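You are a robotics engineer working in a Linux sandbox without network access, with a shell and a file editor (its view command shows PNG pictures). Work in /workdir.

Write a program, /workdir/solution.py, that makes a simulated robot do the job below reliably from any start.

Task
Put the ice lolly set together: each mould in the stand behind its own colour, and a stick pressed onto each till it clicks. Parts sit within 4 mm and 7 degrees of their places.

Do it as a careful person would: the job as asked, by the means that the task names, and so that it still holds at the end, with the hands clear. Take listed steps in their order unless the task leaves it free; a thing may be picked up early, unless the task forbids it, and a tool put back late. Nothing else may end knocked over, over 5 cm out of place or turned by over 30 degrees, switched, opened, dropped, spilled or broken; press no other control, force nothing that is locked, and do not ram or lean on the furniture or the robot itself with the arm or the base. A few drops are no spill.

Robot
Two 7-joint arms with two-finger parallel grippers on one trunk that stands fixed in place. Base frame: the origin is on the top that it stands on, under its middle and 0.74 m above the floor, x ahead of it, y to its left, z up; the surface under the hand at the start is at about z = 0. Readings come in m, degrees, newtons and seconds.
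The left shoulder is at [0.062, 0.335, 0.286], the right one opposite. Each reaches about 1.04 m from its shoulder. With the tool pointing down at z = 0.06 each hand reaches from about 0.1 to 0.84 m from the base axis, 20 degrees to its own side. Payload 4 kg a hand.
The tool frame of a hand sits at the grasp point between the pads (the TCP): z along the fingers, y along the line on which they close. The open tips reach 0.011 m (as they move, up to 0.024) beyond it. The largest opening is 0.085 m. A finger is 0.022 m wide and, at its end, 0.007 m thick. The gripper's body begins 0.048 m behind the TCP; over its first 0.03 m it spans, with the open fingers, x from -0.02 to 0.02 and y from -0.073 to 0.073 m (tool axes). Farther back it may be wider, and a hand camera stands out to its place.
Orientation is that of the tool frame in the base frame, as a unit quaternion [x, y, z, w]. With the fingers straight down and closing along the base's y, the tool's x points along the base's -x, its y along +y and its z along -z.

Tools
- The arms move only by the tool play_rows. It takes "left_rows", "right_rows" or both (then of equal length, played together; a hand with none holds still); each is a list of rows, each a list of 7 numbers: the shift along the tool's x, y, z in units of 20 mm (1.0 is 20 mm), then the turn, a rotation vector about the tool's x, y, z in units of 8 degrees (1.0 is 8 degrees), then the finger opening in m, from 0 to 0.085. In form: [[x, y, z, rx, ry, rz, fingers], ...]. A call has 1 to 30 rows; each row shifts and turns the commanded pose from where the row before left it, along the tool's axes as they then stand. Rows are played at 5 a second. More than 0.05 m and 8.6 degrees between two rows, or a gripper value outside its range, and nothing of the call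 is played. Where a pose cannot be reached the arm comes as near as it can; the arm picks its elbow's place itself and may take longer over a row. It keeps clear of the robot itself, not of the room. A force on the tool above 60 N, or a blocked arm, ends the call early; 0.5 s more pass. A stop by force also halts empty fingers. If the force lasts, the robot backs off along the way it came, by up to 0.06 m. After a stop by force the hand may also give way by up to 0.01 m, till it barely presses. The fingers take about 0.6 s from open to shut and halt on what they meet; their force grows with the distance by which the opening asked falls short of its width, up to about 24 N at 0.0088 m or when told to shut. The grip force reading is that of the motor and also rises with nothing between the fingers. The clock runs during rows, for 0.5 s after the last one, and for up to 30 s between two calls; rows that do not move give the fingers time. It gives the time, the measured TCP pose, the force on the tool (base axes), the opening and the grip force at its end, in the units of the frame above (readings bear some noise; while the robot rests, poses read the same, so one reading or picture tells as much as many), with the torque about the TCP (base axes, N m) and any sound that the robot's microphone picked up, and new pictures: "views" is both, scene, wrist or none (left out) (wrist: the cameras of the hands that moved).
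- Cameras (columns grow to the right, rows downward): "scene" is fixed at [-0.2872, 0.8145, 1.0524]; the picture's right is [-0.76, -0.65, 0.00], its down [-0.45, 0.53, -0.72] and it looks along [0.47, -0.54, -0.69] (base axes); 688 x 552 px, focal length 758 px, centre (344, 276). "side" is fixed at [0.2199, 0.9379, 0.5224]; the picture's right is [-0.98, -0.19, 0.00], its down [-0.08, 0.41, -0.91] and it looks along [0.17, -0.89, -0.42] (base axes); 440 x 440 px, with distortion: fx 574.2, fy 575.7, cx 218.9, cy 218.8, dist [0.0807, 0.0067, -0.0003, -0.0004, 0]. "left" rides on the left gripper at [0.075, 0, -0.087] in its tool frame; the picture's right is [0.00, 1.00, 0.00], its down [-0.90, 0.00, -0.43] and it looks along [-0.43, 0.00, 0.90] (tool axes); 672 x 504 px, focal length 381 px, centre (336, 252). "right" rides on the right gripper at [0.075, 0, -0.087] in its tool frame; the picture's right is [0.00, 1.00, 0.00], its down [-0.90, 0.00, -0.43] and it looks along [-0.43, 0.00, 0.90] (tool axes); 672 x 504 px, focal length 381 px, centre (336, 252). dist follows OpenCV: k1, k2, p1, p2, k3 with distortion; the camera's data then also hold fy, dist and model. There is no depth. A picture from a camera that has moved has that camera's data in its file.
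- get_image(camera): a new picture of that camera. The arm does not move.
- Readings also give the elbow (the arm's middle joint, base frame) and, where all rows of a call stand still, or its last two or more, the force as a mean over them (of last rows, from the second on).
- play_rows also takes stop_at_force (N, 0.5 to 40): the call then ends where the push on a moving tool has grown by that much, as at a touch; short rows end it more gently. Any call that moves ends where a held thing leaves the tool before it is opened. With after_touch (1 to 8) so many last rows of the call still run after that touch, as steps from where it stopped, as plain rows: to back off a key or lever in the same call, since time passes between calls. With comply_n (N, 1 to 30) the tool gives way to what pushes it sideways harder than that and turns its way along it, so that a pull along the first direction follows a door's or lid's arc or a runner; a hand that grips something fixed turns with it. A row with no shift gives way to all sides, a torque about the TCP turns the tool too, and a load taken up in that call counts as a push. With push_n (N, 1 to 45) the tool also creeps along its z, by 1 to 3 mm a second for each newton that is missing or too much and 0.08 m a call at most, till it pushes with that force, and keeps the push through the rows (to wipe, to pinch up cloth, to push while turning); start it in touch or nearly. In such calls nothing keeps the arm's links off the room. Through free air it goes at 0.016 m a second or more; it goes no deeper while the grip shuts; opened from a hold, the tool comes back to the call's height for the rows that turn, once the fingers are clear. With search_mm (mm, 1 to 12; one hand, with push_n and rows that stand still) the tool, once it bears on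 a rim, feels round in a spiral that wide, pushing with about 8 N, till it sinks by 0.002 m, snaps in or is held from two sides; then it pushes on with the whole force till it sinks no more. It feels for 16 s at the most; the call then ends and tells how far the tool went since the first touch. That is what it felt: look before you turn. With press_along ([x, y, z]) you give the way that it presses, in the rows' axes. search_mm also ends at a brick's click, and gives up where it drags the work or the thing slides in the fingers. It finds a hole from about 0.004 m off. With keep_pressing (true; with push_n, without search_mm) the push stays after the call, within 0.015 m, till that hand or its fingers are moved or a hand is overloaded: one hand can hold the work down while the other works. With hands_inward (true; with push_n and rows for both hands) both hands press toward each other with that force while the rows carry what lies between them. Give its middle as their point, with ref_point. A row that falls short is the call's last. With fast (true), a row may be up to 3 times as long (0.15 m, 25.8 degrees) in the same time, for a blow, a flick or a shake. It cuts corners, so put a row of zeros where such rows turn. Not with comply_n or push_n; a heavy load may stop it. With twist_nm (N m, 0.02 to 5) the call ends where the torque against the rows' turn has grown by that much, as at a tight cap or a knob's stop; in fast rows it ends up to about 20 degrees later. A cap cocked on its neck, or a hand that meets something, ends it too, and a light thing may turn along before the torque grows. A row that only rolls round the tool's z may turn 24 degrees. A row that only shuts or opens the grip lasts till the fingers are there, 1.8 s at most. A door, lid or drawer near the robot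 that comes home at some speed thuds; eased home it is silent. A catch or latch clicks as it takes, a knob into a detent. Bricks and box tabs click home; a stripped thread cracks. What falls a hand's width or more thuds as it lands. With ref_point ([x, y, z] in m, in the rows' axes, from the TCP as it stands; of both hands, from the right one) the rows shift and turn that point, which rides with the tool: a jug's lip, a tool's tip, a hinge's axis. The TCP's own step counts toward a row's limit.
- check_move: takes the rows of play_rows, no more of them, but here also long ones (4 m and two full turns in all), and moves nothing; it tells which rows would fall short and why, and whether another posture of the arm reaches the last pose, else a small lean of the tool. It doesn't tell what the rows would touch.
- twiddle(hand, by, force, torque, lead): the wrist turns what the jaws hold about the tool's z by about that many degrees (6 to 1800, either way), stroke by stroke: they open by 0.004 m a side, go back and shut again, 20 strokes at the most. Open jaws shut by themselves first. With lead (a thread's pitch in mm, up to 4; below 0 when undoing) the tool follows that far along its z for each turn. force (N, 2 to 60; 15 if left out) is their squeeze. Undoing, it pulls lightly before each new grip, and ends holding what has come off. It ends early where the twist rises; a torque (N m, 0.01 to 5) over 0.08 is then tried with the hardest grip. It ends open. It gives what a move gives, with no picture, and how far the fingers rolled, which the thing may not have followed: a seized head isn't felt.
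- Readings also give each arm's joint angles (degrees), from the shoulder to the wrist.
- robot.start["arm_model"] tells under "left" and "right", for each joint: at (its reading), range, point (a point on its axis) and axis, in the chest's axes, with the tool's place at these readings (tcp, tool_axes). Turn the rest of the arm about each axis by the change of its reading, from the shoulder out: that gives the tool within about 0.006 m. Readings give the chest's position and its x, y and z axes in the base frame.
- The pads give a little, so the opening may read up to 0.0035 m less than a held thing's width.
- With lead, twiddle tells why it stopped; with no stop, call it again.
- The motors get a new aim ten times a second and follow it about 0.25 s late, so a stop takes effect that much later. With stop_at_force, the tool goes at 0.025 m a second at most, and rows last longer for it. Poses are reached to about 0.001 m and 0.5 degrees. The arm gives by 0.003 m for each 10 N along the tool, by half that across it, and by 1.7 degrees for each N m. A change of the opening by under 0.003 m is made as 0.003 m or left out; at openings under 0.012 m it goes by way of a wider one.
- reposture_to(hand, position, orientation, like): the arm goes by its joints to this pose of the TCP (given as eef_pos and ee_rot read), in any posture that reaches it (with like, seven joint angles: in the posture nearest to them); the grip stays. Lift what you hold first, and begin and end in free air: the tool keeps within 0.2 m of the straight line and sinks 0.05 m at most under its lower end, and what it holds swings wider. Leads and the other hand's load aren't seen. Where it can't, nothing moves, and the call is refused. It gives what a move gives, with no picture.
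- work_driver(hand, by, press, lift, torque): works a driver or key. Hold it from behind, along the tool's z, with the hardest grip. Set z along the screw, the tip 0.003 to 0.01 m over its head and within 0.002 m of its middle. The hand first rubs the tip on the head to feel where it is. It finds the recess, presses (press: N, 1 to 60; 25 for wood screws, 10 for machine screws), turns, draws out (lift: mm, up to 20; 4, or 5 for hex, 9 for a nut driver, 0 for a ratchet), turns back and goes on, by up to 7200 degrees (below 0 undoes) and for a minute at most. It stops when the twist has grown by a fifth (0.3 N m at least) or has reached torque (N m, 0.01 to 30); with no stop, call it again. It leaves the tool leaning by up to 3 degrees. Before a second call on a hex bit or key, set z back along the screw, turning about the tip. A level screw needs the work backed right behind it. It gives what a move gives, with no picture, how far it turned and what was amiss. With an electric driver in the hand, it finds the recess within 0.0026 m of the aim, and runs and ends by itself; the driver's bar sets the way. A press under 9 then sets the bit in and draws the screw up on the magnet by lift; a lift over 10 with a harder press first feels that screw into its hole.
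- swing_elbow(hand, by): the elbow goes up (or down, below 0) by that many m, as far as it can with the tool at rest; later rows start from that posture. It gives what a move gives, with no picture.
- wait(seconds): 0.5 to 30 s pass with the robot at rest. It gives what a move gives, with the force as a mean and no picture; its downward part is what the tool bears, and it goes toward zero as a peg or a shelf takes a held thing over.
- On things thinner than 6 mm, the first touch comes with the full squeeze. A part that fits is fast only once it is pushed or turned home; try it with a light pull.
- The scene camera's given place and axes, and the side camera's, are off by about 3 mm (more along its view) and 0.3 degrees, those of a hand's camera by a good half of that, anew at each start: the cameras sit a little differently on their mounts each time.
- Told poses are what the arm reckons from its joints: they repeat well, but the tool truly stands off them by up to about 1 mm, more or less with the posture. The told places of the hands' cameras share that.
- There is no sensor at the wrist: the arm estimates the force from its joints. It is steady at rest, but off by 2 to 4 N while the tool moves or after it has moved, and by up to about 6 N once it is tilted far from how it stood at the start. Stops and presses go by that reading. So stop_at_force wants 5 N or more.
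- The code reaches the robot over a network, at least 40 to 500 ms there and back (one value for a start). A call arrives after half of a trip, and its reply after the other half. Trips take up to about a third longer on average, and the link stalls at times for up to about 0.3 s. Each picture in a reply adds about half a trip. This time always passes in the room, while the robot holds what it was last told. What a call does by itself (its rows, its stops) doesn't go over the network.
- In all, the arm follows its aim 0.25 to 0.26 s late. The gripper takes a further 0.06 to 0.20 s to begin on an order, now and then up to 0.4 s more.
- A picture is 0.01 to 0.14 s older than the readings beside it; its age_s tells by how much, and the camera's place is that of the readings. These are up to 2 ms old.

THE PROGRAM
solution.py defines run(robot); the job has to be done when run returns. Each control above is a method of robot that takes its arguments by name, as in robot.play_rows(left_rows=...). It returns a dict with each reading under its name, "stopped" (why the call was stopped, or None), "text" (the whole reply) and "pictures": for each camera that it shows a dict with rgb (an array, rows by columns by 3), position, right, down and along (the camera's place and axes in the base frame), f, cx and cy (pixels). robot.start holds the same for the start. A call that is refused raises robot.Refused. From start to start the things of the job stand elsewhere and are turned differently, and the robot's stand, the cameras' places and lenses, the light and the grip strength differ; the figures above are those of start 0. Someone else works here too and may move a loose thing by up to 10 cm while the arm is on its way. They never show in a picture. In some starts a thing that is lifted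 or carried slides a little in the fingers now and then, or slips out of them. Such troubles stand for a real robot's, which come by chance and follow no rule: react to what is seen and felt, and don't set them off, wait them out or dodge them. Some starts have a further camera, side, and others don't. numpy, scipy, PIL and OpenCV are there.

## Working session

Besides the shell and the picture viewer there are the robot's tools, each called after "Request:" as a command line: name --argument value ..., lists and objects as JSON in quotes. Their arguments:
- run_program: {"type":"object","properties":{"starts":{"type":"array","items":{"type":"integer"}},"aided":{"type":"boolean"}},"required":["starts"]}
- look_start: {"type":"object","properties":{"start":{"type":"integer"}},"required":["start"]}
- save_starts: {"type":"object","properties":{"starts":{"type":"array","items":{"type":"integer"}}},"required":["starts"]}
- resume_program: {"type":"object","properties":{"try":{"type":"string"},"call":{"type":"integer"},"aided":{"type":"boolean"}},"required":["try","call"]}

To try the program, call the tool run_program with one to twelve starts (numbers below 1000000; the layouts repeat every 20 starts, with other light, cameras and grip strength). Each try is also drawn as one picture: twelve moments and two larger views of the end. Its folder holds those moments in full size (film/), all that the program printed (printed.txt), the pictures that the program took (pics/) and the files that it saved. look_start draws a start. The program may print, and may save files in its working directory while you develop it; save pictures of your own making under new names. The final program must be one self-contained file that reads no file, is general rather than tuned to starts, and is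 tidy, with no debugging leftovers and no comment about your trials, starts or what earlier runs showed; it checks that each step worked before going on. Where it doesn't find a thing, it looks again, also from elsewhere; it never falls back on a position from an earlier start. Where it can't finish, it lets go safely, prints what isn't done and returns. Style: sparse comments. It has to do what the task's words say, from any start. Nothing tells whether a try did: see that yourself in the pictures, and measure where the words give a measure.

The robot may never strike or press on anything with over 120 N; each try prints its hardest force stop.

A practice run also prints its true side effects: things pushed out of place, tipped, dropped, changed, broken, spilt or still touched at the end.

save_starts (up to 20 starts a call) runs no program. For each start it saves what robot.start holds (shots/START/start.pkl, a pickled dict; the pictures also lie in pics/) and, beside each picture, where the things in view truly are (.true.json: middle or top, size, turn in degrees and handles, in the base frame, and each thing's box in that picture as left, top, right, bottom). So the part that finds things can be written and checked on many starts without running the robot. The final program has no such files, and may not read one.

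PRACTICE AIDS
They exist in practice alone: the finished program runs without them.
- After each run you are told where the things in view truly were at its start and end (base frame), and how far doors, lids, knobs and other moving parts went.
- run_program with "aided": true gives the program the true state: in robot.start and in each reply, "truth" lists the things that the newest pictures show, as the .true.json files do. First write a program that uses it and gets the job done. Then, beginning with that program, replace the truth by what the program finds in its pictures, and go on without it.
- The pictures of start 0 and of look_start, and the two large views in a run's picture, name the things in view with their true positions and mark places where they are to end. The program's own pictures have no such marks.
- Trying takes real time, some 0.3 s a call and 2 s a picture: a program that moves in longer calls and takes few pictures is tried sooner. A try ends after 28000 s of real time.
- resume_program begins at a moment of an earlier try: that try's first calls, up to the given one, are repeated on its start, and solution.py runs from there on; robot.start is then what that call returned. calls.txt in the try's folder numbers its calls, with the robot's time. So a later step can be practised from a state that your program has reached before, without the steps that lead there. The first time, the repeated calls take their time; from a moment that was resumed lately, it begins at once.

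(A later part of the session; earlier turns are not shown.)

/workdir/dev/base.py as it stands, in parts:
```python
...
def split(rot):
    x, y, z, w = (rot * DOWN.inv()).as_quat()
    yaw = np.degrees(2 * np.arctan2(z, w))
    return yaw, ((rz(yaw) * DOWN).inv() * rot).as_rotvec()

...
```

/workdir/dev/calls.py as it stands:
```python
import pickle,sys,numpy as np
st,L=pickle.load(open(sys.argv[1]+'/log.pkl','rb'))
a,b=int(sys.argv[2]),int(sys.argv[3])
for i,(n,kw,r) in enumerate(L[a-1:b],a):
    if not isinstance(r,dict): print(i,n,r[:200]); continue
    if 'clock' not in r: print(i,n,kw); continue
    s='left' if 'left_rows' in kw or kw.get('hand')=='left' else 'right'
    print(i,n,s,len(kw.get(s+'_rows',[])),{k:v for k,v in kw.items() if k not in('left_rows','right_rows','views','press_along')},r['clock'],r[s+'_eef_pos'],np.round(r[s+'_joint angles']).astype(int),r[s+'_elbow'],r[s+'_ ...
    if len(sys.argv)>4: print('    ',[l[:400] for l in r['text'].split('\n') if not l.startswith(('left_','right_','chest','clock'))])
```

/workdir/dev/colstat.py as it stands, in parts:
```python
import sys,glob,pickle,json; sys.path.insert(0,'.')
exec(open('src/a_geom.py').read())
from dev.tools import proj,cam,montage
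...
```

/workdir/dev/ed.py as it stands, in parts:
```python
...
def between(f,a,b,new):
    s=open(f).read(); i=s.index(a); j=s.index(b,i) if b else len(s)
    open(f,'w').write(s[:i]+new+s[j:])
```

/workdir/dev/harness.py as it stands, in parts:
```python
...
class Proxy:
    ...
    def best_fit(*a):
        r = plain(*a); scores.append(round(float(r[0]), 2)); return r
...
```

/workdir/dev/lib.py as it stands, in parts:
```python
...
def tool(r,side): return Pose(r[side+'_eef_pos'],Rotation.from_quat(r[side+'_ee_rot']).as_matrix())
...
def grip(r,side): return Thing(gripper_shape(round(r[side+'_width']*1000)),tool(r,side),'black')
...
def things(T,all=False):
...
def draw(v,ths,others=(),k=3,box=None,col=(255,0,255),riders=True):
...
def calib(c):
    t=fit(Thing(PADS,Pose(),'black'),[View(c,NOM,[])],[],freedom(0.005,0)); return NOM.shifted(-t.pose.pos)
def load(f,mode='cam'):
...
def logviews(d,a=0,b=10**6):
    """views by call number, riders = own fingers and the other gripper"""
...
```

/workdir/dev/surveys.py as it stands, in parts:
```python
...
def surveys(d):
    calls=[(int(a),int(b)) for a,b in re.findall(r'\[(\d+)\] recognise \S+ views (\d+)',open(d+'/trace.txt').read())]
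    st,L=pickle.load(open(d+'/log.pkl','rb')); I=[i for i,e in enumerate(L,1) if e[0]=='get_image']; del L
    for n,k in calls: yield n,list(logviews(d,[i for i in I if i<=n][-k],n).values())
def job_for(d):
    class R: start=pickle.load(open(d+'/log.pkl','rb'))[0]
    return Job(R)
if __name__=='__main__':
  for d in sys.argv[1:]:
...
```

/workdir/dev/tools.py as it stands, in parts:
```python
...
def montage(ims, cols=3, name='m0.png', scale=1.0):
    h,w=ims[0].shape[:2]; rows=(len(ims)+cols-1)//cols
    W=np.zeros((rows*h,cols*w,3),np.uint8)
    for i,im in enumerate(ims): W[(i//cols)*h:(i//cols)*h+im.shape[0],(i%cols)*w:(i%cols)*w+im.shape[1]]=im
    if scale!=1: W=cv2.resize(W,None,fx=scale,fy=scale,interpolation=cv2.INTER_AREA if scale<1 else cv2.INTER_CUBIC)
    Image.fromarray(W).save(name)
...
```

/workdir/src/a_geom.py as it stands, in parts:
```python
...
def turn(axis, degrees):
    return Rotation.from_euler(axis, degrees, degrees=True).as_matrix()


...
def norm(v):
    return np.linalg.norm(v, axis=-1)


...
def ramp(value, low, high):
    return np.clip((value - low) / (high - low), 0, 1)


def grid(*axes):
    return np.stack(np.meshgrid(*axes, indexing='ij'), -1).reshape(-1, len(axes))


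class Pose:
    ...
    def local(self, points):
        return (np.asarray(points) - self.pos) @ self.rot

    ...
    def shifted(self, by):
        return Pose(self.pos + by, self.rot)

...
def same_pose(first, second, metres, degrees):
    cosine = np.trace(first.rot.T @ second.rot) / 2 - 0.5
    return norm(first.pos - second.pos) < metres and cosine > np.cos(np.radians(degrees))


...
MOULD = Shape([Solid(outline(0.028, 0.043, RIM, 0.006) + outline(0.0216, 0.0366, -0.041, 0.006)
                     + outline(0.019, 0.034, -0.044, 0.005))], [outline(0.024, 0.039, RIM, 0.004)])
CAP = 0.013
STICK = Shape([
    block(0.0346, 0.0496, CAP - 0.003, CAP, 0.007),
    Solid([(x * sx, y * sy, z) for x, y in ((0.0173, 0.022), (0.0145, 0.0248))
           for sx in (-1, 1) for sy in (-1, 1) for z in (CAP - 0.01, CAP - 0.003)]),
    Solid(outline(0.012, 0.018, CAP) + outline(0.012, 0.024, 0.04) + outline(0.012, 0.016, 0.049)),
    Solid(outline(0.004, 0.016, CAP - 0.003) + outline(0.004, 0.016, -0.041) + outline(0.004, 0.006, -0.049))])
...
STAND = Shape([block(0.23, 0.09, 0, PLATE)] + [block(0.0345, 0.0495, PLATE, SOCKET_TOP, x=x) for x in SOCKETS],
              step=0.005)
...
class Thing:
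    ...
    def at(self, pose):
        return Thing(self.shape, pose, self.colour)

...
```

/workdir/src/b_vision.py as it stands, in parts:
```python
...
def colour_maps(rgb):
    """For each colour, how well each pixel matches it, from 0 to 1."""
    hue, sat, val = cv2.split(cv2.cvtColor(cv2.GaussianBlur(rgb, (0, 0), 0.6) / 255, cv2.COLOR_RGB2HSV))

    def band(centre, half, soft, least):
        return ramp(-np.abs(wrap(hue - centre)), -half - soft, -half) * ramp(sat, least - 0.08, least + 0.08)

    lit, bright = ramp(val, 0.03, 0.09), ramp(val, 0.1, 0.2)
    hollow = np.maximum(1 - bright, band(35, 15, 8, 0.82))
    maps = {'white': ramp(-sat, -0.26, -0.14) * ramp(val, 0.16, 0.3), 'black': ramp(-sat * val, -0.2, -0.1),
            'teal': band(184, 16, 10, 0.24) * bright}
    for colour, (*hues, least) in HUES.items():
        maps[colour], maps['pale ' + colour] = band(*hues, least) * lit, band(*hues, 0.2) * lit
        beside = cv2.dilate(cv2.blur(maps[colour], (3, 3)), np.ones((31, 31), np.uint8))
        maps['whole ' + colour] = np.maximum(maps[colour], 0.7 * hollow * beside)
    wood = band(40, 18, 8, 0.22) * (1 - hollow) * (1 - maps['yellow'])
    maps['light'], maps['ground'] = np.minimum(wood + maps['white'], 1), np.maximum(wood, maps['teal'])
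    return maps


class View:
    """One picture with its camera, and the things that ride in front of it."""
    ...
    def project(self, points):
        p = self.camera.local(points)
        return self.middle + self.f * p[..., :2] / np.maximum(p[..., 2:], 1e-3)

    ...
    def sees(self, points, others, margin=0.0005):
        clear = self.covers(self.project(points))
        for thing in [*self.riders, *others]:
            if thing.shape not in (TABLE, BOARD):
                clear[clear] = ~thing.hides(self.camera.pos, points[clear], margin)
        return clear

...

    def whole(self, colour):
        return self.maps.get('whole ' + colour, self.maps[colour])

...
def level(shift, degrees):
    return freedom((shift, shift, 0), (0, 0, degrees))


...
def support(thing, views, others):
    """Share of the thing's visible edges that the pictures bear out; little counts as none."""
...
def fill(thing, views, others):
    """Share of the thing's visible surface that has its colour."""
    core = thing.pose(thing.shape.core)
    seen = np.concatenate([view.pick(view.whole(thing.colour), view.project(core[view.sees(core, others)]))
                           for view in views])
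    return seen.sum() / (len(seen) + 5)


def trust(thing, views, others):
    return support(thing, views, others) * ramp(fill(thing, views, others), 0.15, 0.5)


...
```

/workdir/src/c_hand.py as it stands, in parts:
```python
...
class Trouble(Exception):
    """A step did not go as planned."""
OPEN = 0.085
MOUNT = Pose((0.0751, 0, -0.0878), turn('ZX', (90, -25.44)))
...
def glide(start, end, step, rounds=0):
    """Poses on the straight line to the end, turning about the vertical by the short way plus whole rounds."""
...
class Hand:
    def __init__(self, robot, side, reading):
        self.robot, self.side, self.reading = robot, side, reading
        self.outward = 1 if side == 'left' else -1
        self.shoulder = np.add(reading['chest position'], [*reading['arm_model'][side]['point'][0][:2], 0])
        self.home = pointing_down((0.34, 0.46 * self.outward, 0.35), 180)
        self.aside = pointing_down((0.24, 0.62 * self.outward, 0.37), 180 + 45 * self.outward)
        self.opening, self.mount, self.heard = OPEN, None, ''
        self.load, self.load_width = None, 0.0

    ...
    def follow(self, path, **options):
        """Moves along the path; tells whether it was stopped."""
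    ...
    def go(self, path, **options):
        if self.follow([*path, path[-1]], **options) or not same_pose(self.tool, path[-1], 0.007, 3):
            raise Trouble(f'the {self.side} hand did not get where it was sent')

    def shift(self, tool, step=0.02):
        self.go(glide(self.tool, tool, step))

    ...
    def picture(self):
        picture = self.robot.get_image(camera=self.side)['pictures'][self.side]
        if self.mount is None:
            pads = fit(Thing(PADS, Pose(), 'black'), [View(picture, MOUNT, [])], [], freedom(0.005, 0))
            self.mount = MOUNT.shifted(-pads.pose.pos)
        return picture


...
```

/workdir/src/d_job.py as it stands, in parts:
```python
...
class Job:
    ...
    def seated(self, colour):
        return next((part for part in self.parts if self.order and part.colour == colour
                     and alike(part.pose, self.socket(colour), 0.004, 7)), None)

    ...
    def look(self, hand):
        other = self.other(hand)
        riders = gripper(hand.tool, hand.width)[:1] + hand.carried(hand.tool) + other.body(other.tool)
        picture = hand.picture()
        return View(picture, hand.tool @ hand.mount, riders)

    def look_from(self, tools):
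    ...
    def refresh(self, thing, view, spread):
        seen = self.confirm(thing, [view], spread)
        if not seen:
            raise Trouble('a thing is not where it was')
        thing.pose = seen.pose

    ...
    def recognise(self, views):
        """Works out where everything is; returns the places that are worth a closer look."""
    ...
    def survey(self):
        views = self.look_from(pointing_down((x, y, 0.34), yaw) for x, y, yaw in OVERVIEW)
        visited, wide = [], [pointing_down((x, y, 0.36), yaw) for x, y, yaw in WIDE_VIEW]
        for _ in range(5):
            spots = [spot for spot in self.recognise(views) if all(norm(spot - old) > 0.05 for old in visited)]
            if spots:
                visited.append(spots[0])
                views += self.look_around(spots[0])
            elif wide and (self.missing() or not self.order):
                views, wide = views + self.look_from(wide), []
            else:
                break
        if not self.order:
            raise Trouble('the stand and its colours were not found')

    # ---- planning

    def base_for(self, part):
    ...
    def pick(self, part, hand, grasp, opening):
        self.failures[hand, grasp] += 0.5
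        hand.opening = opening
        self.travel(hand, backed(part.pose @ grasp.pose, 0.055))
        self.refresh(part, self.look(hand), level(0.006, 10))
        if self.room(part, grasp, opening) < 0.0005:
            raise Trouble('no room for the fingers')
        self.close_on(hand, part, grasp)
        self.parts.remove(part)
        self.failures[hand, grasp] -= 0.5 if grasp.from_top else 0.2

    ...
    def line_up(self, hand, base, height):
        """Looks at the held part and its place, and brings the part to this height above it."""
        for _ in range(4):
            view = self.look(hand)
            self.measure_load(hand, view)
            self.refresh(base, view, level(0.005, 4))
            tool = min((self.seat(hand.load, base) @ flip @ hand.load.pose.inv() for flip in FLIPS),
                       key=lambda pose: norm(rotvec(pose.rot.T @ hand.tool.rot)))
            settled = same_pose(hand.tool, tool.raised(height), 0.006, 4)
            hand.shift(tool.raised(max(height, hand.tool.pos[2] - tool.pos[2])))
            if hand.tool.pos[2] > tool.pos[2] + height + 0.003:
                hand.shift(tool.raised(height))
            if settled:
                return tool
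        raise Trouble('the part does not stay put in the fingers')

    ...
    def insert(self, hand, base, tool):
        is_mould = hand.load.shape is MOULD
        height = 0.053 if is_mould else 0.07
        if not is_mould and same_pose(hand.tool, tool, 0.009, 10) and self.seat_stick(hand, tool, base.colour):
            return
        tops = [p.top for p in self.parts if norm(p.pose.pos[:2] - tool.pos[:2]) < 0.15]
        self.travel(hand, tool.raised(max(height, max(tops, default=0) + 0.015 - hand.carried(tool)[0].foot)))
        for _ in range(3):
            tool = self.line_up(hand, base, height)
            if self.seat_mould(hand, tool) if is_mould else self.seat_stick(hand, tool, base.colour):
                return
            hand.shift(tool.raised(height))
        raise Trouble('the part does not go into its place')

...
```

```bash
cd /workdir && python dev/calls.py runs/015_start113 53 60 t | cut -c1-260 | grep -v "joints allow.*\]\"\]$"; python dev/calls.py runs/015_start113 76 80 | cut -c1-260
```

```text
53 play_rows left 12 {'stop_at_force': 8} 553.9 [0.3158, 0.0585, 0.1307] [ 10  33 -52 114  34  50 -80] [0.2829, 0.2981, 0.6409] [-1.2, 0.0, 0.0] 0.0345 
54 play_rows left 1 {} 555.3 [0.316, 0.0584, 0.1309] [ 10  33 -52 114  34  50 -80] [0.2829, 0.2981, 0.6409] [-1.2, 0.0, 0.2] 0.0119 
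55 play_rows left 2 {'stop_at_force': 6} 556.6 [0.3159, 0.0585, 0.1309] [ 10  33 -52 114  34  50 -80] [0.282, 0.298, 0.6419] [-1.7, 0.0, 0.6] 0.0119 stopped in row 2 (left hand): the force on the too
     ["left joints allow a turn about the tool's z of: [300.0, -200.0]", "stopped in row 2 (left hand): the force on the tool changed by as much as was asked; the commanded pose now lies on the row's line, as far along as the tool got"]
56 play_rows left 5 {'push_n': 30, 'search_mm': 3} 574.0 [0.315, 0.0599, 0.1302] [ 11  31 -49 115  32  47 -77] [0.2718, 0.2952, 0.6481] [-1.0, -3.9, 9.2] 0.0119 
     ["left joints allow a turn about the tool's z of: [300.0, -200.0]", 'the left tool went since the first touch: [-0.0012, 0.0017, -0.0004]']
57 play_rows left 5 {'push_n': 45} 575.8 [0.3158, 0.0586, 0.127] [ 12  31 -48 115  32  47 -78] [0.272, 0.2908, 0.6471] [-3.8, -0.3, 44.5] 0.0119 
58 play_rows left 1 {} 578.1 [0.316, 0.0581, 0.1279] [ 12  31 -48 115  32  47 -78] [0.2709, 0.291, 0.648] [-1.4, -1.8, 1.0] 0.0284 
59 play_rows left 5 {} 579.9 [0.3147, 0.0625, 0.1688] [  9  27 -51 111  26  54 -72] [0.2469, 0.3078, 0.6621] [-1.8, -0.6, 0.3] 0.0284 
60 play_rows left 24 {} 585.5 [0.3416, 0.4595, 0.3491] [-46   1 -21  98   0  81  25] [0.0571, 0.3361, 0.707] [-1.5, 0.1, 0.8] 0.0847 
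76 play_rows left 2 {'stop_at_force': 6} 624.5 [0.3162, 0.0578, 0.133] [ 13  31 -48 114  31  49 -77] [0.2701, 0.2901, 0.6479] [-1.6, -0.9, 0.9] 0.0119 stopped in row 2 (left hand): the force on the too
77 play_rows left 5 {'push_n': 30, 'search_mm': 3} 641.7 [0.3178, 0.059, 0.1327] [ 14  30 -45 114  29  48 -74] [0.2642, 0.2879, 0.652] [-4.1, -1.8, 7.7] 0.0119 
78 play_rows left 5 {'push_n': 45} 643.5 [0.3191, 0.0571, 0.1267] [ 15  31 -44 114  30  46 -76] [0.2659, 0.282, 0.6501] [-7.3, 2.9, 42.7] 0.0119 
79 play_rows left 1 {} 645.6 [0.319, 0.0569, 0.1275] [ 15  31 -44 114  30  47 -75] [0.2652, 0.2818, 0.6499] [-0.6, -0.6, 0.5] 0.0281 
80 play_rows left 5 {} 647.4 [0.3195, 0.0598, 0.1691] [ 12  26 -47 111  24  53 -70] [0.241, 0.3002, 0.6639] [-0.7, -0.7, 0.2] 0.0281 
```

```bash
cd /workdir && python - <<'EOF'
import sys; sys.path.insert(0,'.')
from dev.ed import sub, between
between('src/c_hand.py',"    def go(self","    def shift(",'''    def go(self, path):
        goal = path[-1]
        for _ in range(2):
            if self.follow([*path, goal]) or not same_pose(self.tool, goal, 0.03, 8):
                break
            if same_pose(self.tool, goal, 0.005, 3):
                return
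            path = glide(self.tool, goal, 0.02)
        raise Trouble(f'the {self.side} hand did not get where it was sent')

''')
EOF
cat > dev/moved.py <<'EOF'
# things that truly moved between two pictures while upright on the board, with no hand near
import sys,pickle,numpy as np
for d in sys.argv[1:]:
    st,L=pickle.load(open(d+'/log.pkl','rb')); last={}
    for i,T in [(0,st.get('truth',[]))]+[(i,r.get('truth') or []) for i,(n,k,r) in enumerate(L,1) if isinstance(r,dict)]:
        for t in T:
            if t['name']=='lolly stick': continue
            c=np.array(t['centre']); o=last.get(t['name'])
            if o is not None and np.linalg.norm(c-o[1])>0.006 and abs(c[2]-o[1][2])<0.0015 and t['tilt']<3 and c[2]<0.056+0.1*('leaf' in t['name']): print(d,t['name'],o[0],i,o[1],c)
            last[t['name']]=(i,c)
EOF
python dev/moved.py runs/008* runs/009* runs/010* runs/014*
```

```text
runs/010_start102 yellow lolly mould 16 17 [0.253 0.243 0.052] [0.265 0.164 0.052]
runs/010_start107 purple lolly mould 92 93 [0.376 0.217 0.052] [0.366 0.159 0.052]
runs/010_start108 short red candle 12 12 [ 0.475  0.382 -0.184] [ 0.475  0.426 -0.184]
runs/010_start108 short red candle 12 13 [ 0.475  0.426 -0.184] [ 0.475  0.382 -0.184]
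runs/010_start108 short red candle 13 13 [ 0.475  0.382 -0.184] [ 0.475  0.426 -0.184]
runs/010_start108 short red candle 13 14 [ 0.475  0.426 -0.184] [ 0.475  0.382 -0.184]
runs/010_start108 short red candle 14 14 [ 0.475  0.382 -0.184] [ 0.475  0.426 -0.184]
runs/010_start108 short red candle 14 15 [ 0.475  0.426 -0.184] [ 0.475  0.382 -0.184]
runs/010_start108 short red candle 17 17 [ 0.475  0.382 -0.184] [ 0.475  0.426 -0.184]
runs/010_start108 short red candle 17 35 [ 0.475  0.426 -0.184] [ 0.475  0.382 -0.184]
runs/010_start108 short red candle 81 81 [ 0.475  0.382 -0.184] [ 0.475  0.426 -0.184]
runs/010_start108 short red candle 81 82 [ 0.475  0.426 -0.184] [ 0.475  0.382 -0.184]
runs/010_start108 short red candle 82 82 [ 0.475  0.382 -0.184] [ 0.475  0.426 -0.184]
runs/010_start108 short red candle 82 83 [ 0.475  0.426 -0.184] [ 0.475  0.382 -0.184]
runs/010_start108 short red candle 83 83 [ 0.475  0.382 -0.184] [ 0.475  0.426 -0.184]
runs/010_start108 short red candle 83 84 [ 0.475  0.426 -0.184] [ 0.475  0.382 -0.184]
runs/010_start108 short red candle 84 84 [ 0.475  0.382 -0.184] [ 0.475  0.426 -0.184]
runs/010_start108 short red candle 84 85 [ 0.475  0.426 -0.184] [ 0.475  0.382 -0.184]
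runs/010_start108 short red candle 85 85 [ 0.475  0.382 -0.184] [ 0.475  0.426 -0.184]
runs/010_start108 short red candle 85 96 [ 0.475  0.426 -0.184] [ 0.475  0.382 -0.184]
runs/010_start108 short red candle 96 96 [ 0.475  0.382 -0.184] [ 0.475  0.426 -0.184]
runs/010_start108 short red candle 96 97 [ 0.475  0.426 -0.184] [ 0.475  0.382 -0.184]
runs/010_start108 short red candle 97 97 [ 0.475  0.382 -0.184] [ 0.475  0.426 -0.184]
runs/010_start108 short red candle 97 98 [ 0.475  0.426 -0.184] [ 0.475  0.382 -0.184]
runs/010_start108 short red candle 98 98 [ 0.475  0.382 -0.184] [ 0.475  0.426 -0.184]
runs/010_start108 short red candle 98 99 [ 0.475  0.426 -0.184] [ 0.475  0.382 -0.184]
runs/010_start108 short red candle 99 99 [ 0.475  0.382 -0.184] [ 0.475  0.426 -0.184]
runs/010_start108 short red candle 99 100 [ 0.475  0.426 -0.184] [ 0.475  0.382 -0.184]
runs/010_start108 short red candle 100 100 [ 0.475  0.382 -0.184] [ 0.475  0.426 -0.184]
runs/010_start108 short red candle 100 107 [ 0.475  0.426 -0.184] [ 0.475  0.382 -0.184]
runs/010_start108 short red candle 111 111 [ 0.475  0.382 -0.184] [ 0.475  0.426 -0.184]
runs/010_start108 short red candle 111 112 [ 0.475  0.426 -0.184] [ 0.475  0.382 -0.184]
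runs/010_start108 short red candle 112 112 [ 0.475  0.382 -0.184] [ 0.475  0.426 -0.184]
runs/010_start108 short red candle 112 113 [ 0.475  0.426 -0.184] [ 0.475  0.382 -0.184]
runs/010_start108 short red candle 113 113 [ 0.475  0.382 -0.184] [ 0.475  0.426 -0.184]
runs/010_start108 short red candle 113 114 [ 0.475  0.426 -0.184] [ 0.475  0.382 -0.184]
runs/010_start108 short red candle 114 114 [ 0.475  0.382 -0.184] [ 0.475  0.426 -0.184]
runs/010_start108 short red candle 114 115 [ 0.475  0.426 -0.184] [ 0.475  0.382 -0.184]
runs/010_start108 short red candle 115 115 [ 0.475  0.382 -0.184] [ 0.475  0.426 -0.184]
runs/010_start108 red lolly mould 115 116 [0.396 0.36  0.052] [0.41  0.155 0.052]
runs/010_start108 short red candle 115 127 [ 0.475  0.426 -0.184] [ 0.475  0.382 -0.184]
runs/014_start109 green lolly mould 62 63 [0.283 0.31  0.052] [0.313 0.159 0.052]
runs/014_start113 purple lolly mould 15 16 [0.378 0.241 0.052] [0.366 0.179 0.053]
runs/014_start115 purple lolly mould 34 35 [0.35  0.26  0.052] [0.321 0.211 0.052]
```

```bash
cd /workdir && python - <<'EOF'
import re,glob,numpy as np,collections
D=collections.defaultdict(list); E=collections.defaultdict(list)
for f in glob.glob('runs/01[0-6]*/trace.txt'):
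    ctx=''
    for l in open(f):
        m=re.match(r'\d+s \[\d+\] (pick|place|hand_over) (\w+)(.*)',l)
        if m: ctx=m[1]+(' stick' if m[2]=='white' else ' mould' if m[1]!='hand_over' else '')+(' side' if 'top False' in l else '')
        m=re.search(r'(refresh|measure_load|place) [\d.]+s .*?\[([\d., ]+)\] err \[(.*?)\]',l)
        if m:
            s=[float(x) for x in m[2].split(',')]; k=(ctx,m[1]); D[k].append(s[-2] if m[1]=='measure_load' else s[-1]); E[k].append(np.linalg.norm(np.array(m[3].split(),float)))
for k in sorted(D): print(k,len(D[k]),np.percentile(D[k],[0,2,10,50]).round(2),'err',np.percentile(E[k],[50,90,100]).round(1))
EOF
```

```text
('hand_over', 'measure_load') 23 [0.26 0.27 0.3  0.46] err [1.  1.6 3.1]
('hand_over', 'refresh') 23 [0.4  0.41 0.44 0.61] err [1.3 2.8 3.3]
('pick mould', 'refresh') 65 [0.45 0.45 0.56 0.63] err [0.5 1.  1.3]
('pick mould side', 'refresh') 22 [0.29 0.35 0.46 0.58] err [ 0.8  2.7 10.2]
('pick stick', 'refresh') 68 [0.26 0.3  0.37 0.45] err [0.9 2.  2.6]
('pick stick side', 'refresh') 22 [0.42 0.45 0.48 0.6 ] err [1.1 1.7 1.8]
('place mould', 'measure_load') 99 [0.26 0.34 0.47 0.53] err [1.  1.5 4.2]
('place mould', 'place') 54 [0.56 0.56 0.63 0.7 ] err [0.8 1.5 2.2]
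('place mould', 'refresh') 99 [0.35 0.37 0.46 0.55] err [0.6 1.4 2. ]
('place stick', 'measure_load') 108 [0.31 0.34 0.38 0.43] err [1.1 1.8 2.6]
('place stick', 'place') 62 [0.38 0.41 0.42 0.48] err [1.  1.5 1.8]
('place stick', 'refresh') 108 [0.43 0.46 0.49 0.59] err [0.6 1.2 1.5]
```

```bash
cd /workdir && cat > dev/roc.py <<'EOF'
exec(open('dev/lib.py').read())
import re,collections
rng=np.random.default_rng(1); R=collections.defaultdict(list); low=[]
for d in sys.argv[1:]:
    ctx=''; items=[]
    for l in open(d+'/trace.txt'):
        m=re.match(r'\d+s \[\d+\] (pick|place|hand_over) (\w+)(.*)',l)
        if m: ctx=m[1]+(' stick' if m[2]=='white' else ' mould')+(' side' if 'top False' in l else '')
        m=re.search(r'\[(\d+)\] refresh [\d.]+s (\w+) \[([\d., ]+)\]',l)
        if m and 'side' not in ctx and 'hand' not in ctx: items.append((int(m[1]),ctx,m[2],float(m[3].split(',')[-1])))
    st,L=pickle.load(open(d+'/log.pkl','rb')); last=st; M={}; want={n:(c,k,s) for n,c,k,s in items}
    for i,(n,kw,r) in enumerate(L,1):
        if not isinstance(r,dict): continue
        if 'clock' in r: last=r
        if n!='get_image': continue
        s=kw['camera']
        if s in M and i not in want: continue
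        c=dict(r['pictures'][s]); c['rgb']=cv2.imdecode(c['rgb'],1)
        if s not in M: M[s]=calib(c)
        if i not in want: continue
        ctx,col,sc=want[i]; tl=tool(last,s); T=things(r['truth'])
        held=[t for t in T if t.pose.pos[2]>0.1]; T=[t for t in T if t not in held]
        v=View(c,tl@M[s],[grip(last,s),*held])
        shape={'pick mould':MOULD,'pick stick':STICK,'place mould':STAND,'place stick':MOULD}[ctx]
        aim=held[0].pose.pos if held else tl.pos+0.09*tl.rot[:,2]
        cand=[t for t in T if t.shape is shape]
        if not cand: continue
        t=min(cand,key=lambda t:norm((t.pose.pos-aim)[:2])); O=[o for o in T if o is not t]
        spread=level(0.006,10) if 'pick' in ctx else level(0.005,4)
        s0,_=best_fit(shape,t.colour,[t.pose],[v],O,spread); R[ctx,'true'].append(s0)
        if s0<0.34: low.append(draw(v,[t],O,k=1)); print(d,i,ctx,round(s0,2),round(support(t,[v],O),2),round(fill(t,[v],O),2))
        for _ in range(3):
            a=rng.uniform(0,6.28); mv=rng.uniform(0.01,0.07)*np.array([np.cos(a),np.sin(a),0])
            p=Pose(t.pose.pos+mv,turn('z',rng.uniform(-10,10))@t.pose.rot)
            s1,f=best_fit(shape,t.colour,[p],[v],O if ctx=='pick mould' else [o.at(o.pose.shifted(mv)) for o in O],spread)
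            if min(norm(f.pose.pos-o.pose.pos) for o in cand)>0.003: R[ctx,'false'].append(s1)
for k in sorted(R): print(k,len(R[k]),np.percentile(R[k],[0,2,10,50,90,98,100]).round(2))
if low: montage(low[:6],3,scale=0.8)
EOF
python dev/roc.py runs/010* runs/014*
```

```text
runs/014_start115 131 pick stick 0.26 0.17 0.6
runs/014_start116 155 place stick 0.34 0.23 0.6
('pick mould', 'false') 186 [0.   0.   0.   0.   0.15 0.22 0.25]
('pick mould', 'true') 65 [0.45 0.46 0.56 0.63 0.68 0.7  0.72]
('pick stick', 'false') 155 [0.   0.   0.   0.03 0.19 0.22 0.37]
('pick stick', 'true') 52 [0.26 0.36 0.39 0.44 0.5  0.51 0.52]
('place mould', 'false') 290 [0.   0.   0.02 0.09 0.25 0.35 0.43]
('place mould', 'true') 97 [0.35 0.37 0.46 0.55 0.59 0.61 0.64]
('place stick', 'false') 248 [0.   0.   0.   0.   0.12 0.31 0.4 ]
('place stick', 'true') 83 [0.34 0.43 0.49 0.59 0.67 0.71 0.72]
```

View /workdir/m0.png

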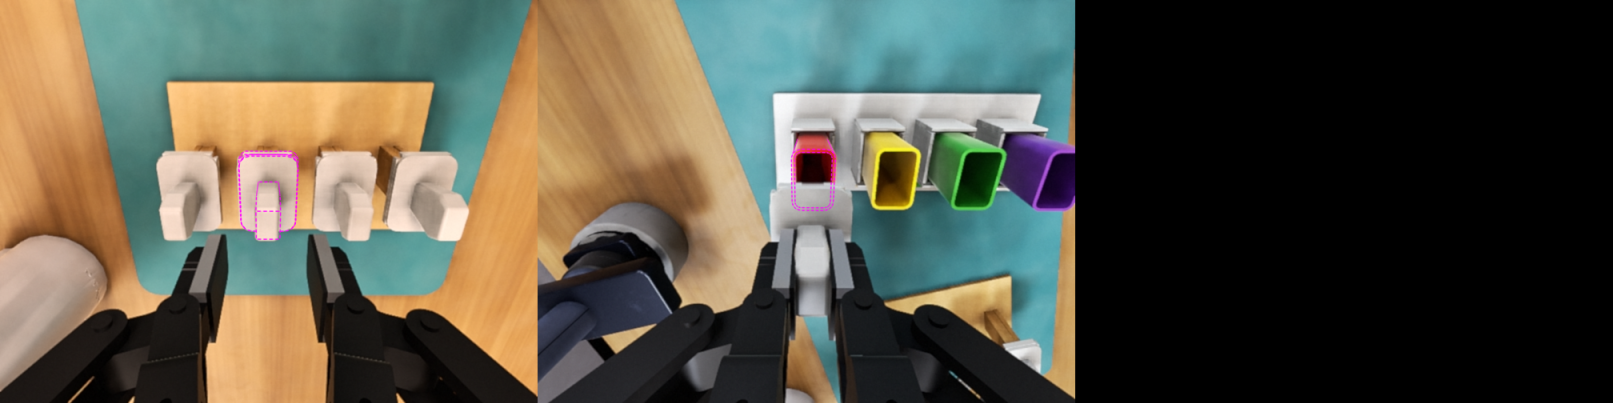

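```bash
cd /workdir && cat > /tmp/t18.py <<'EOF'
exec(open('dev/lib.py').read())
for d in sys.argv[1:]:
    st,L=pickle.load(open(d+'/log.pkl','rb')); last=st; out={'left':[],'right':[]}
    for i,(n,kw,r) in enumerate(L,1):
        if not isinstance(r,dict): continue
        if 'clock' in r: last=r
        if n!='get_image': continue
        s=kw['camera']; c=r['pictures'][s]; rgb=cv2.imdecode(c['rgb'],1).astype(float); camp=tool(last,s)@MOUNT
        cols=[]
        for t in things(r['truth']):
            if t.shape is STICK and t.pose.pos[2]<0.1:
                p=camp.local(t.pose(np.array([[0.012,0.015,CAP],[-0.012,0.015,CAP],[0.012,-0.015,CAP],[-0.012,-0.015,CAP]])))
                u=np.rint(np.array([c['cx'],c['cy']])+c['f']*p[:,:2]/p[:,2:]).astype(int)
                cols+=[rgb[y,x] for x,y in u if 0<=x<672 and 0<=y<290]
        if len(cols)>=8:
            m=np.median(cols,0); out[s].append((1-m.min()/m.max(),*m))
    print(d[-3:],' | '.join(f"{s[0]} sat {min(o)[0]:.2f}..{max(o)[0]:.2f} {np.round(max(o)[1:]).astype(int)}" for s,o in out.items() if o))
EOF
python /tmp/t18.py runs/008* runs/009* runs/010* runs/014*
```

```text
rt0 l sat 0.00..0.01 [236 234 233] | r sat 0.00..0.08 [244 231 224]
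rt1 l sat 0.01..0.08 [186 178 172] | r sat 0.00..0.05 [218 214 207]
rt4 l sat 0.01..0.05 [211 216 222] | r sat 0.00..0.03 [220 214 216]
102 l sat 0.00..0.03 [239 236 242] | r sat 0.00..0.04 [237 230 228]
103 l sat 0.00..0.05 [79 78 82] | r sat 0.06..0.12 [211 198 185]
105 l sat 0.04..0.06 [216 211 204] | r sat 0.00..0.02 [222 222 218]
106 l sat 0.04..0.08 [210 225 230] | r sat 0.01..0.03 [233 231 226]
107 l sat 0.01..0.04 [196 194 188] | r sat 0.03..0.08 [186 198 202]
108 l sat 0.02..0.04 [245 242 235] | r sat 0.00..0.06 [192 200 204]
109 l sat 0.05..0.07 [208 216 223] | r sat 0.00..0.06 [182 190 194]
110 l sat 0.03..0.11 [220 210 196] | r sat 0.03..0.09 [222 216 202]
111 l sat 0.02..0.04 [230 224 220] | r sat 0.01..0.07 [227 214 210]
112 l sat 0.06..0.09 [240 228 217] | r sat 0.00..0.07 [229 224 213]
113 l sat 0.03..0.07 [206 214 221] | r sat 0.00..0.03 [239 244 246]
114 l sat 0.02..0.02 [198 203 202] | r sat 0.01..0.05 [214 209 202]
115 l sat 0.00..0.05 [199 194 190] | r sat 0.12..0.18 [236 210 192]
116 l sat 0.02..0.04 [198 192 190] | r sat 0.00..0.03 [224 226 231]
```

```bash
cd /workdir && cat > /tmp/t19.py <<'EOF'
exec(open('dev/lib.py').read())
res=[]
for d in sys.argv[1:]:
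    st,L=pickle.load(open(d+'/log.pkl','rb')); last=st; out={'left':[],'right':[]}; pad={}
    for i,(n,kw,r) in enumerate(L,1):
        if not isinstance(r,dict): continue
        if 'clock' in r: last=r
        if n!='get_image': continue
        s=kw['camera']; c=dict(r['pictures'][s]); c['rgb']=cv2.imdecode(c['rgb'],1); rgb=c['rgb'].astype(float); camp=tool(last,s)@MOUNT
        if s not in pad:
            v=View(c,calib(c),[]); P=grid([0.011],[-0.0475,-0.046,0.046,0.0475],np.linspace(-0.022,0.004,30))
            m=v.pick(v.rgb,v.project(P)).mean(0); pad[s]=m
        cols=[]
        for t in things(r['truth']):
            if t.shape is STICK and t.pose.pos[2]<0.1:
                p=camp.local(t.pose(np.array([[0.012,0.015,CAP],[-0.012,0.015,CAP],[0.012,-0.015,CAP],[-0.012,-0.015,CAP]])))
                u=np.rint(np.array([c['cx'],c['cy']])+c['f']*p[:,:2]/p[:,2:]).astype(int)
                cols+=[rgb[y,x] for x,y in u if 0<=x<672 and 0<=y<290]
        if len(cols)>=8: out[s].append(np.median(cols,0))
    for s in out:
        w=np.median(out[s],0); b=w/pad[s]; res.append((1-w.min()/w.max(),1-b.min()/b.max(),*np.log(w[[0,2]]/w[1]),*np.log(pad[s][[0,2]]/pad[s][1]),pad[s][1]))
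res=np.array(res); print(res[np.argsort(-res[:,0])][:8].round(2)); print('worst after',res[np.argsort(-res[:,1])][:3].round(2))
print(np.polyfit(res[:,4],res[:,2],1),np.polyfit(res[:,5],res[:,3],1),np.corrcoef(res[:,4],res[:,2])[0,1],np.corrcoef(res[:,5],res[:,3])[0,1],res.mean(0),res[:,6].min())
EOF
python /tmp/t19.py runs/008* runs/009* runs/010* runs/014*
```

```text
[[ 0.16  0.17  0.1  -0.07  0.21 -0.15 61.48]
 [ 0.08  0.21  0.04 -0.04  0.19 -0.13 53.11]
 [ 0.07  0.12 -0.05  0.02  0.02 -0.03 71.29]
 [ 0.07  0.15  0.04 -0.03  0.12 -0.11 77.48]
 [ 0.06  0.11  0.05 -0.01  0.13 -0.06 66.53]
 [ 0.06  0.01 -0.03  0.04 -0.03  0.04 87.72]
 [ 0.06  0.03 -0.05  0.01 -0.04 -0.01 95.29]
 [ 0.05  0.01 -0.03  0.02 -0.03  0.04 82.28]]
worst after [[ 0.04  0.24  0.02 -0.03  0.17 -0.15 73.95]
 [ 0.01  0.24  0.   -0.01  0.17 -0.1  76.61]
 [ 0.08  0.21  0.04 -0.04  0.19 -0.13 53.11]]
[ 0.386  -0.0244] [0.3564 0.0131] 0.7641230338677524 0.8430061567135182 [ 0.0369  0.1134  0.0061 -0.006   0.0788 -0.0536 73.713 ] 53.108333587646484
```

```bash
cd /workdir && cat > /tmp/t20.py <<'EOF'
import sys
src=open('dev/surveys.py').read().split("if __name__")[0]; exec(src)
V_=open('src/b_vision.py').read()
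for lo,hi in ((0.26,0.14),(0.31,0.19)):
  exec(V_.replace("ramp(-sat, -0.26, -0.14)",f"ramp(-sat, -{lo}, -{hi})"))
  for d,g,n in (('runs/014_start115',(1.03,1,0.97),131),('runs/014_start115',(1.06,1,0.94),131),('runs/014_start113',(0.93,1,1.05),0),('runs/010_start106',(0.93,1,1.05),0),('runs/008_start0',(0.9,1,1.1),0)):
    V0=logviews(d,1,12); re_=lambda v:View({'rgb':np.clip(v.rgb*g/max(g),0,255),'f':v.f,'cx':336,'cy':252},v.camera,v.riders)
    V=[re_(v) for v in list(V0.values())[:4]]; j=job_for(d); j.recognise(V)
    s=[round(float(trust(p,V,j.things(p))),2) if p else None for p in [j.stand,j.rest,*j.parts]]
    if n and j.rest:
        v=re_(logviews(d,n,n)[n]); s.append(('close',[round(float(best_fit(STICK,'white',[p.pose],[v],j.things(p),level(0.006,10))[0]),2) for p in j.parts if p.shape is STICK]))
    print(lo,d[-3:],g,s,bool(j.order),flush=True)
EOF
python /tmp/t20.py
```

```text
0.26 115 (1.03, 1, 0.97) [0.52, 0.66, 0.41, 0.44, 0.42, 0.43, 0.59, 0.59, 0.51, 0.54, ('close', [0.03, 0.01, 0.04, 0.01])] True
0.26 115 (1.06, 1, 0.94) [None, 0.65, 0.32, 0.35, 0.31, 0.31, 0.6, 0.6, 0.51, 0.52, ('close', [0.0, 0.0, 0.0, 0.0])] False
0.26 113 (0.93, 1, 1.05) [0.54, 0.65, 0.47, 0.5, 0.49, 0.51, 0.54, 0.56, 0.46, 0.56] False
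0.26 106 (0.93, 1, 1.05) [0.45, 0.64, 0.49, 0.51, 0.5, 0.5, 0.49, 0.39, 0.46, 0.43] True
0.26 rt0 (0.9, 1, 1.1) [0.43, 0.58, 0.33, 0.4, 0.41, 0.42, 0.44, 0.39, 0.45, 0.47] True
0.31 115 (1.03, 1, 0.97) [0.55, 0.64, 0.48, 0.5, 0.48, 0.49, 0.58, 0.59, 0.51, 0.55, ('close', [0.3, 0.32, 0.29, 0.33])] True
0.31 115 (1.06, 1, 0.94) [0.52, 0.63, 0.42, 0.45, 0.43, 0.43, 0.61, 0.6, 0.51, 0.53, ('close', [0.05, 0.04, 0.06, 0.03])] True
0.31 113 (0.93, 1, 1.05) [0.58, 0.68, 0.48, 0.5, 0.51, 0.53, 0.55, 0.56, 0.46, 0.57] False
0.31 106 (0.93, 1, 1.05) [0.49, 0.68, 0.47, 0.51, 0.5, 0.52, 0.5, 0.4, 0.46, 0.44] True
0.31 rt0 (0.9, 1, 1.1) [0.49, 0.65, 0.37, 0.44, 0.45, 0.46, 0.46, 0.39, 0.45, 0.51] True
```

```bash
cd /workdir && cat > /tmp/e7.py <<'EOF'
import sys; sys.path.insert(0,'.')
from dev.ed import sub, between
G='src/a_geom.py'; V='src/b_vision.py'; J='src/d_job.py'; H='src/c_hand.py'
sub(V,("ramp(-sat, -0.26, -0.14)","ramp(-sat, -0.3, -0.18)"),
("""    def whole(self, colour):
""","""    def sample(self, image, thing, others):
        core = thing.pose(thing.shape.core)
        return self.pick(image, self.project(core[self.sees(core, others)]))

    def lacks(self, thing, others):
        seen = self.sample(self.whole(thing.colour), thing, others)
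        return len(seen) > 100 and seen.mean() < 0.15

    def tint(self, white, others):
        \"\"\"The colour cast, as a white thing shows it.\"\"\"
        seen = self.sample(self.rgb, white, others) + 1
        seen = seen[self.sample(self.maps['white'], white, others) > 0.3]
        if len(seen) < 100:
            return np.ones(3)
        bright = seen[seen.sum(1) >= np.median(seen.sum(1))]
        return np.median(bright / bright.mean(1, keepdims=True), axis=0).clip(0.88, 1.12)

    def whole(self, colour):
"""),
("""    core = thing.pose(thing.shape.core)
    seen = np.concatenate([view.pick(view.whole(thing.colour), view.project(core[view.sees(core, others)]))
                           for view in views])
""","""    seen = np.concatenate([view.sample(view.whole(thing.colour), thing, others) for view in views])
"""))
sub(H,("self.opening, self.mount, self.heard = OPEN, None, ''","self.opening, self.heard = OPEN, ''\n        self.mount, self.view, self.tint = None, None, np.ones(3)"),
("""        return picture
""","""        return {**picture, 'rgb': np.minimum(picture['rgb'] / self.tint, 255)}

    def balance(self, white, others):
        if self.view:
            self.view, self.tint = None, np.clip(self.tint * self.view.tint(white, others), 0.88, 1.12)
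"""))
sub(V,(".clip(0.88, 1.12)",""))
sub(J,("""        return View(picture, hand.tool @ hand.mount, riders)
""","""        hand.view = View(picture, hand.tool @ hand.mount, riders)
        return hand.view
"""),
("""            raise Trouble('the stand and its colours were not found')
""","""            raise Trouble('the stand and its colours were not found')
        for hand in self.hands:
            hand.balance(self.stand, self.things(self.stand))
"""),
("""        self.refresh(part, self.look(hand), level(0.006, 10))
""","""        view = self.look(hand)
        self.refresh(part, view, level(0.006, 10))
        if any(view.lacks(p, self.things(p)) for p in self.parts if p.shape is MOULD and not self.seated(p.colour)):
            raise Trouble('a mould is not where it was')
"""),
("""        tops = [p.top for p in self.parts if norm(p.pose.pos[:2] - tool.pos[:2]) < 0.15]
""","""        tops = [p.top for p in self.parts if p.shape is MOULD or norm(p.pose.pos[:2] - tool.pos[:2]) < 0.15]
"""))
EOF
python /tmp/e7.py && cat > /tmp/t21.py <<'EOF'
exec(open('dev/surveys.py').read().split("if __name__")[0])
for d in ('runs/014_start115','runs/014_start110','runs/010_start106','runs/014_start113','runs/008_start0'):
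    V=list(logviews(d,1,12).values())[:4]; j=job_for(d); j.recognise(V)
    print(d,[(v.side[0],v.tint(j.stand,j.things(j.stand)).round(2).tolist()) for v in V],len(MOULD.core))
EOF
python /tmp/t21.py | sed -E 's/([0-9]\.[0-9]{2})[0-9]+/\1/g'
```

```text
runs/014_start115 [('l', [1.0, 1.0, 0.99]), ('r', [1.11, 0.99, 0.89]), ('l', [1.00, 1.0, 0.99])] 414
runs/014_start110 [('l', [1.01, 1.0, 0.98]), ('r', [1.02, 1.00, 0.94]), ('l', [1.02, 1.00, 0.97]), ('r', [1.02, 1.0, 0.97])] 414
runs/010_start106 [('l', [0.93, 1.01, 1.03]), ('r', [1.00, 1.00, 0.98]), ('l', [0.94, 1.01, 1.02]), ('r', [1.00, 1.0, 0.99])] 414
runs/014_start113 [('l', [0.95, 1.0, 1.03]), ('r', [1.0, 1.0, 1.0]), ('l', [0.97, 1.0, 1.02]), ('r', [1.0, 1.0, 1.0])] 414
runs/008_start0 [('l', [1.0, 1.0, 1.0]), ('r', [1.04, 1.0, 0.94]), ('l', [1.00, 1.0, 0.99]), ('r', [1.02, 1.0, 0.97])] 414
```

```bash
cd /workdir && ls && cat mk.sh && wc -l src/*.py dev/*.py
```

```text
dev
m0.png
m1.png
m2.png
mk.sh
pics
runs
shots
solution.py
src
src_v1
start0
summ.py
tr.sh
#!/bin/bash
# mk.sh            -> clean solution ; mk.sh N -> with harness, N injected drops
cd /workdir; cat src/*.py > solution.py
if [ -n "$1" ]; then sed "s/__DROPS__/$1/" dev/harness.py >> solution.py; fi
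python -c "import solution"
   269 src/a_geom.py
   317 src/b_vision.py
   199 src/c_hand.py
   513 src/d_job.py
    58 dev/base.py
     9 dev/calls.py
    43 dev/colstat.py
     9 dev/ed.py
    24 dev/ex1.py
    73 dev/ex2.py
    45 dev/ex3.py
    96 dev/ex4.py
    28 dev/ex5.py
    14 dev/exlib.py
   100 dev/harness.py
    78 dev/lib.py
    10 dev/moved.py
    38 dev/roc.py
    31 dev/surveys.py
    15 dev/t1.py
    34 dev/t2.py
    17 dev/t3.py
     6 dev/t4.py
    15 dev/t5.py
    26 dev/t6.py
    13 dev/t7.py
    14 dev/t8.py
    41 dev/tools.py
     5 dev/verdict.py
  2140 total
```

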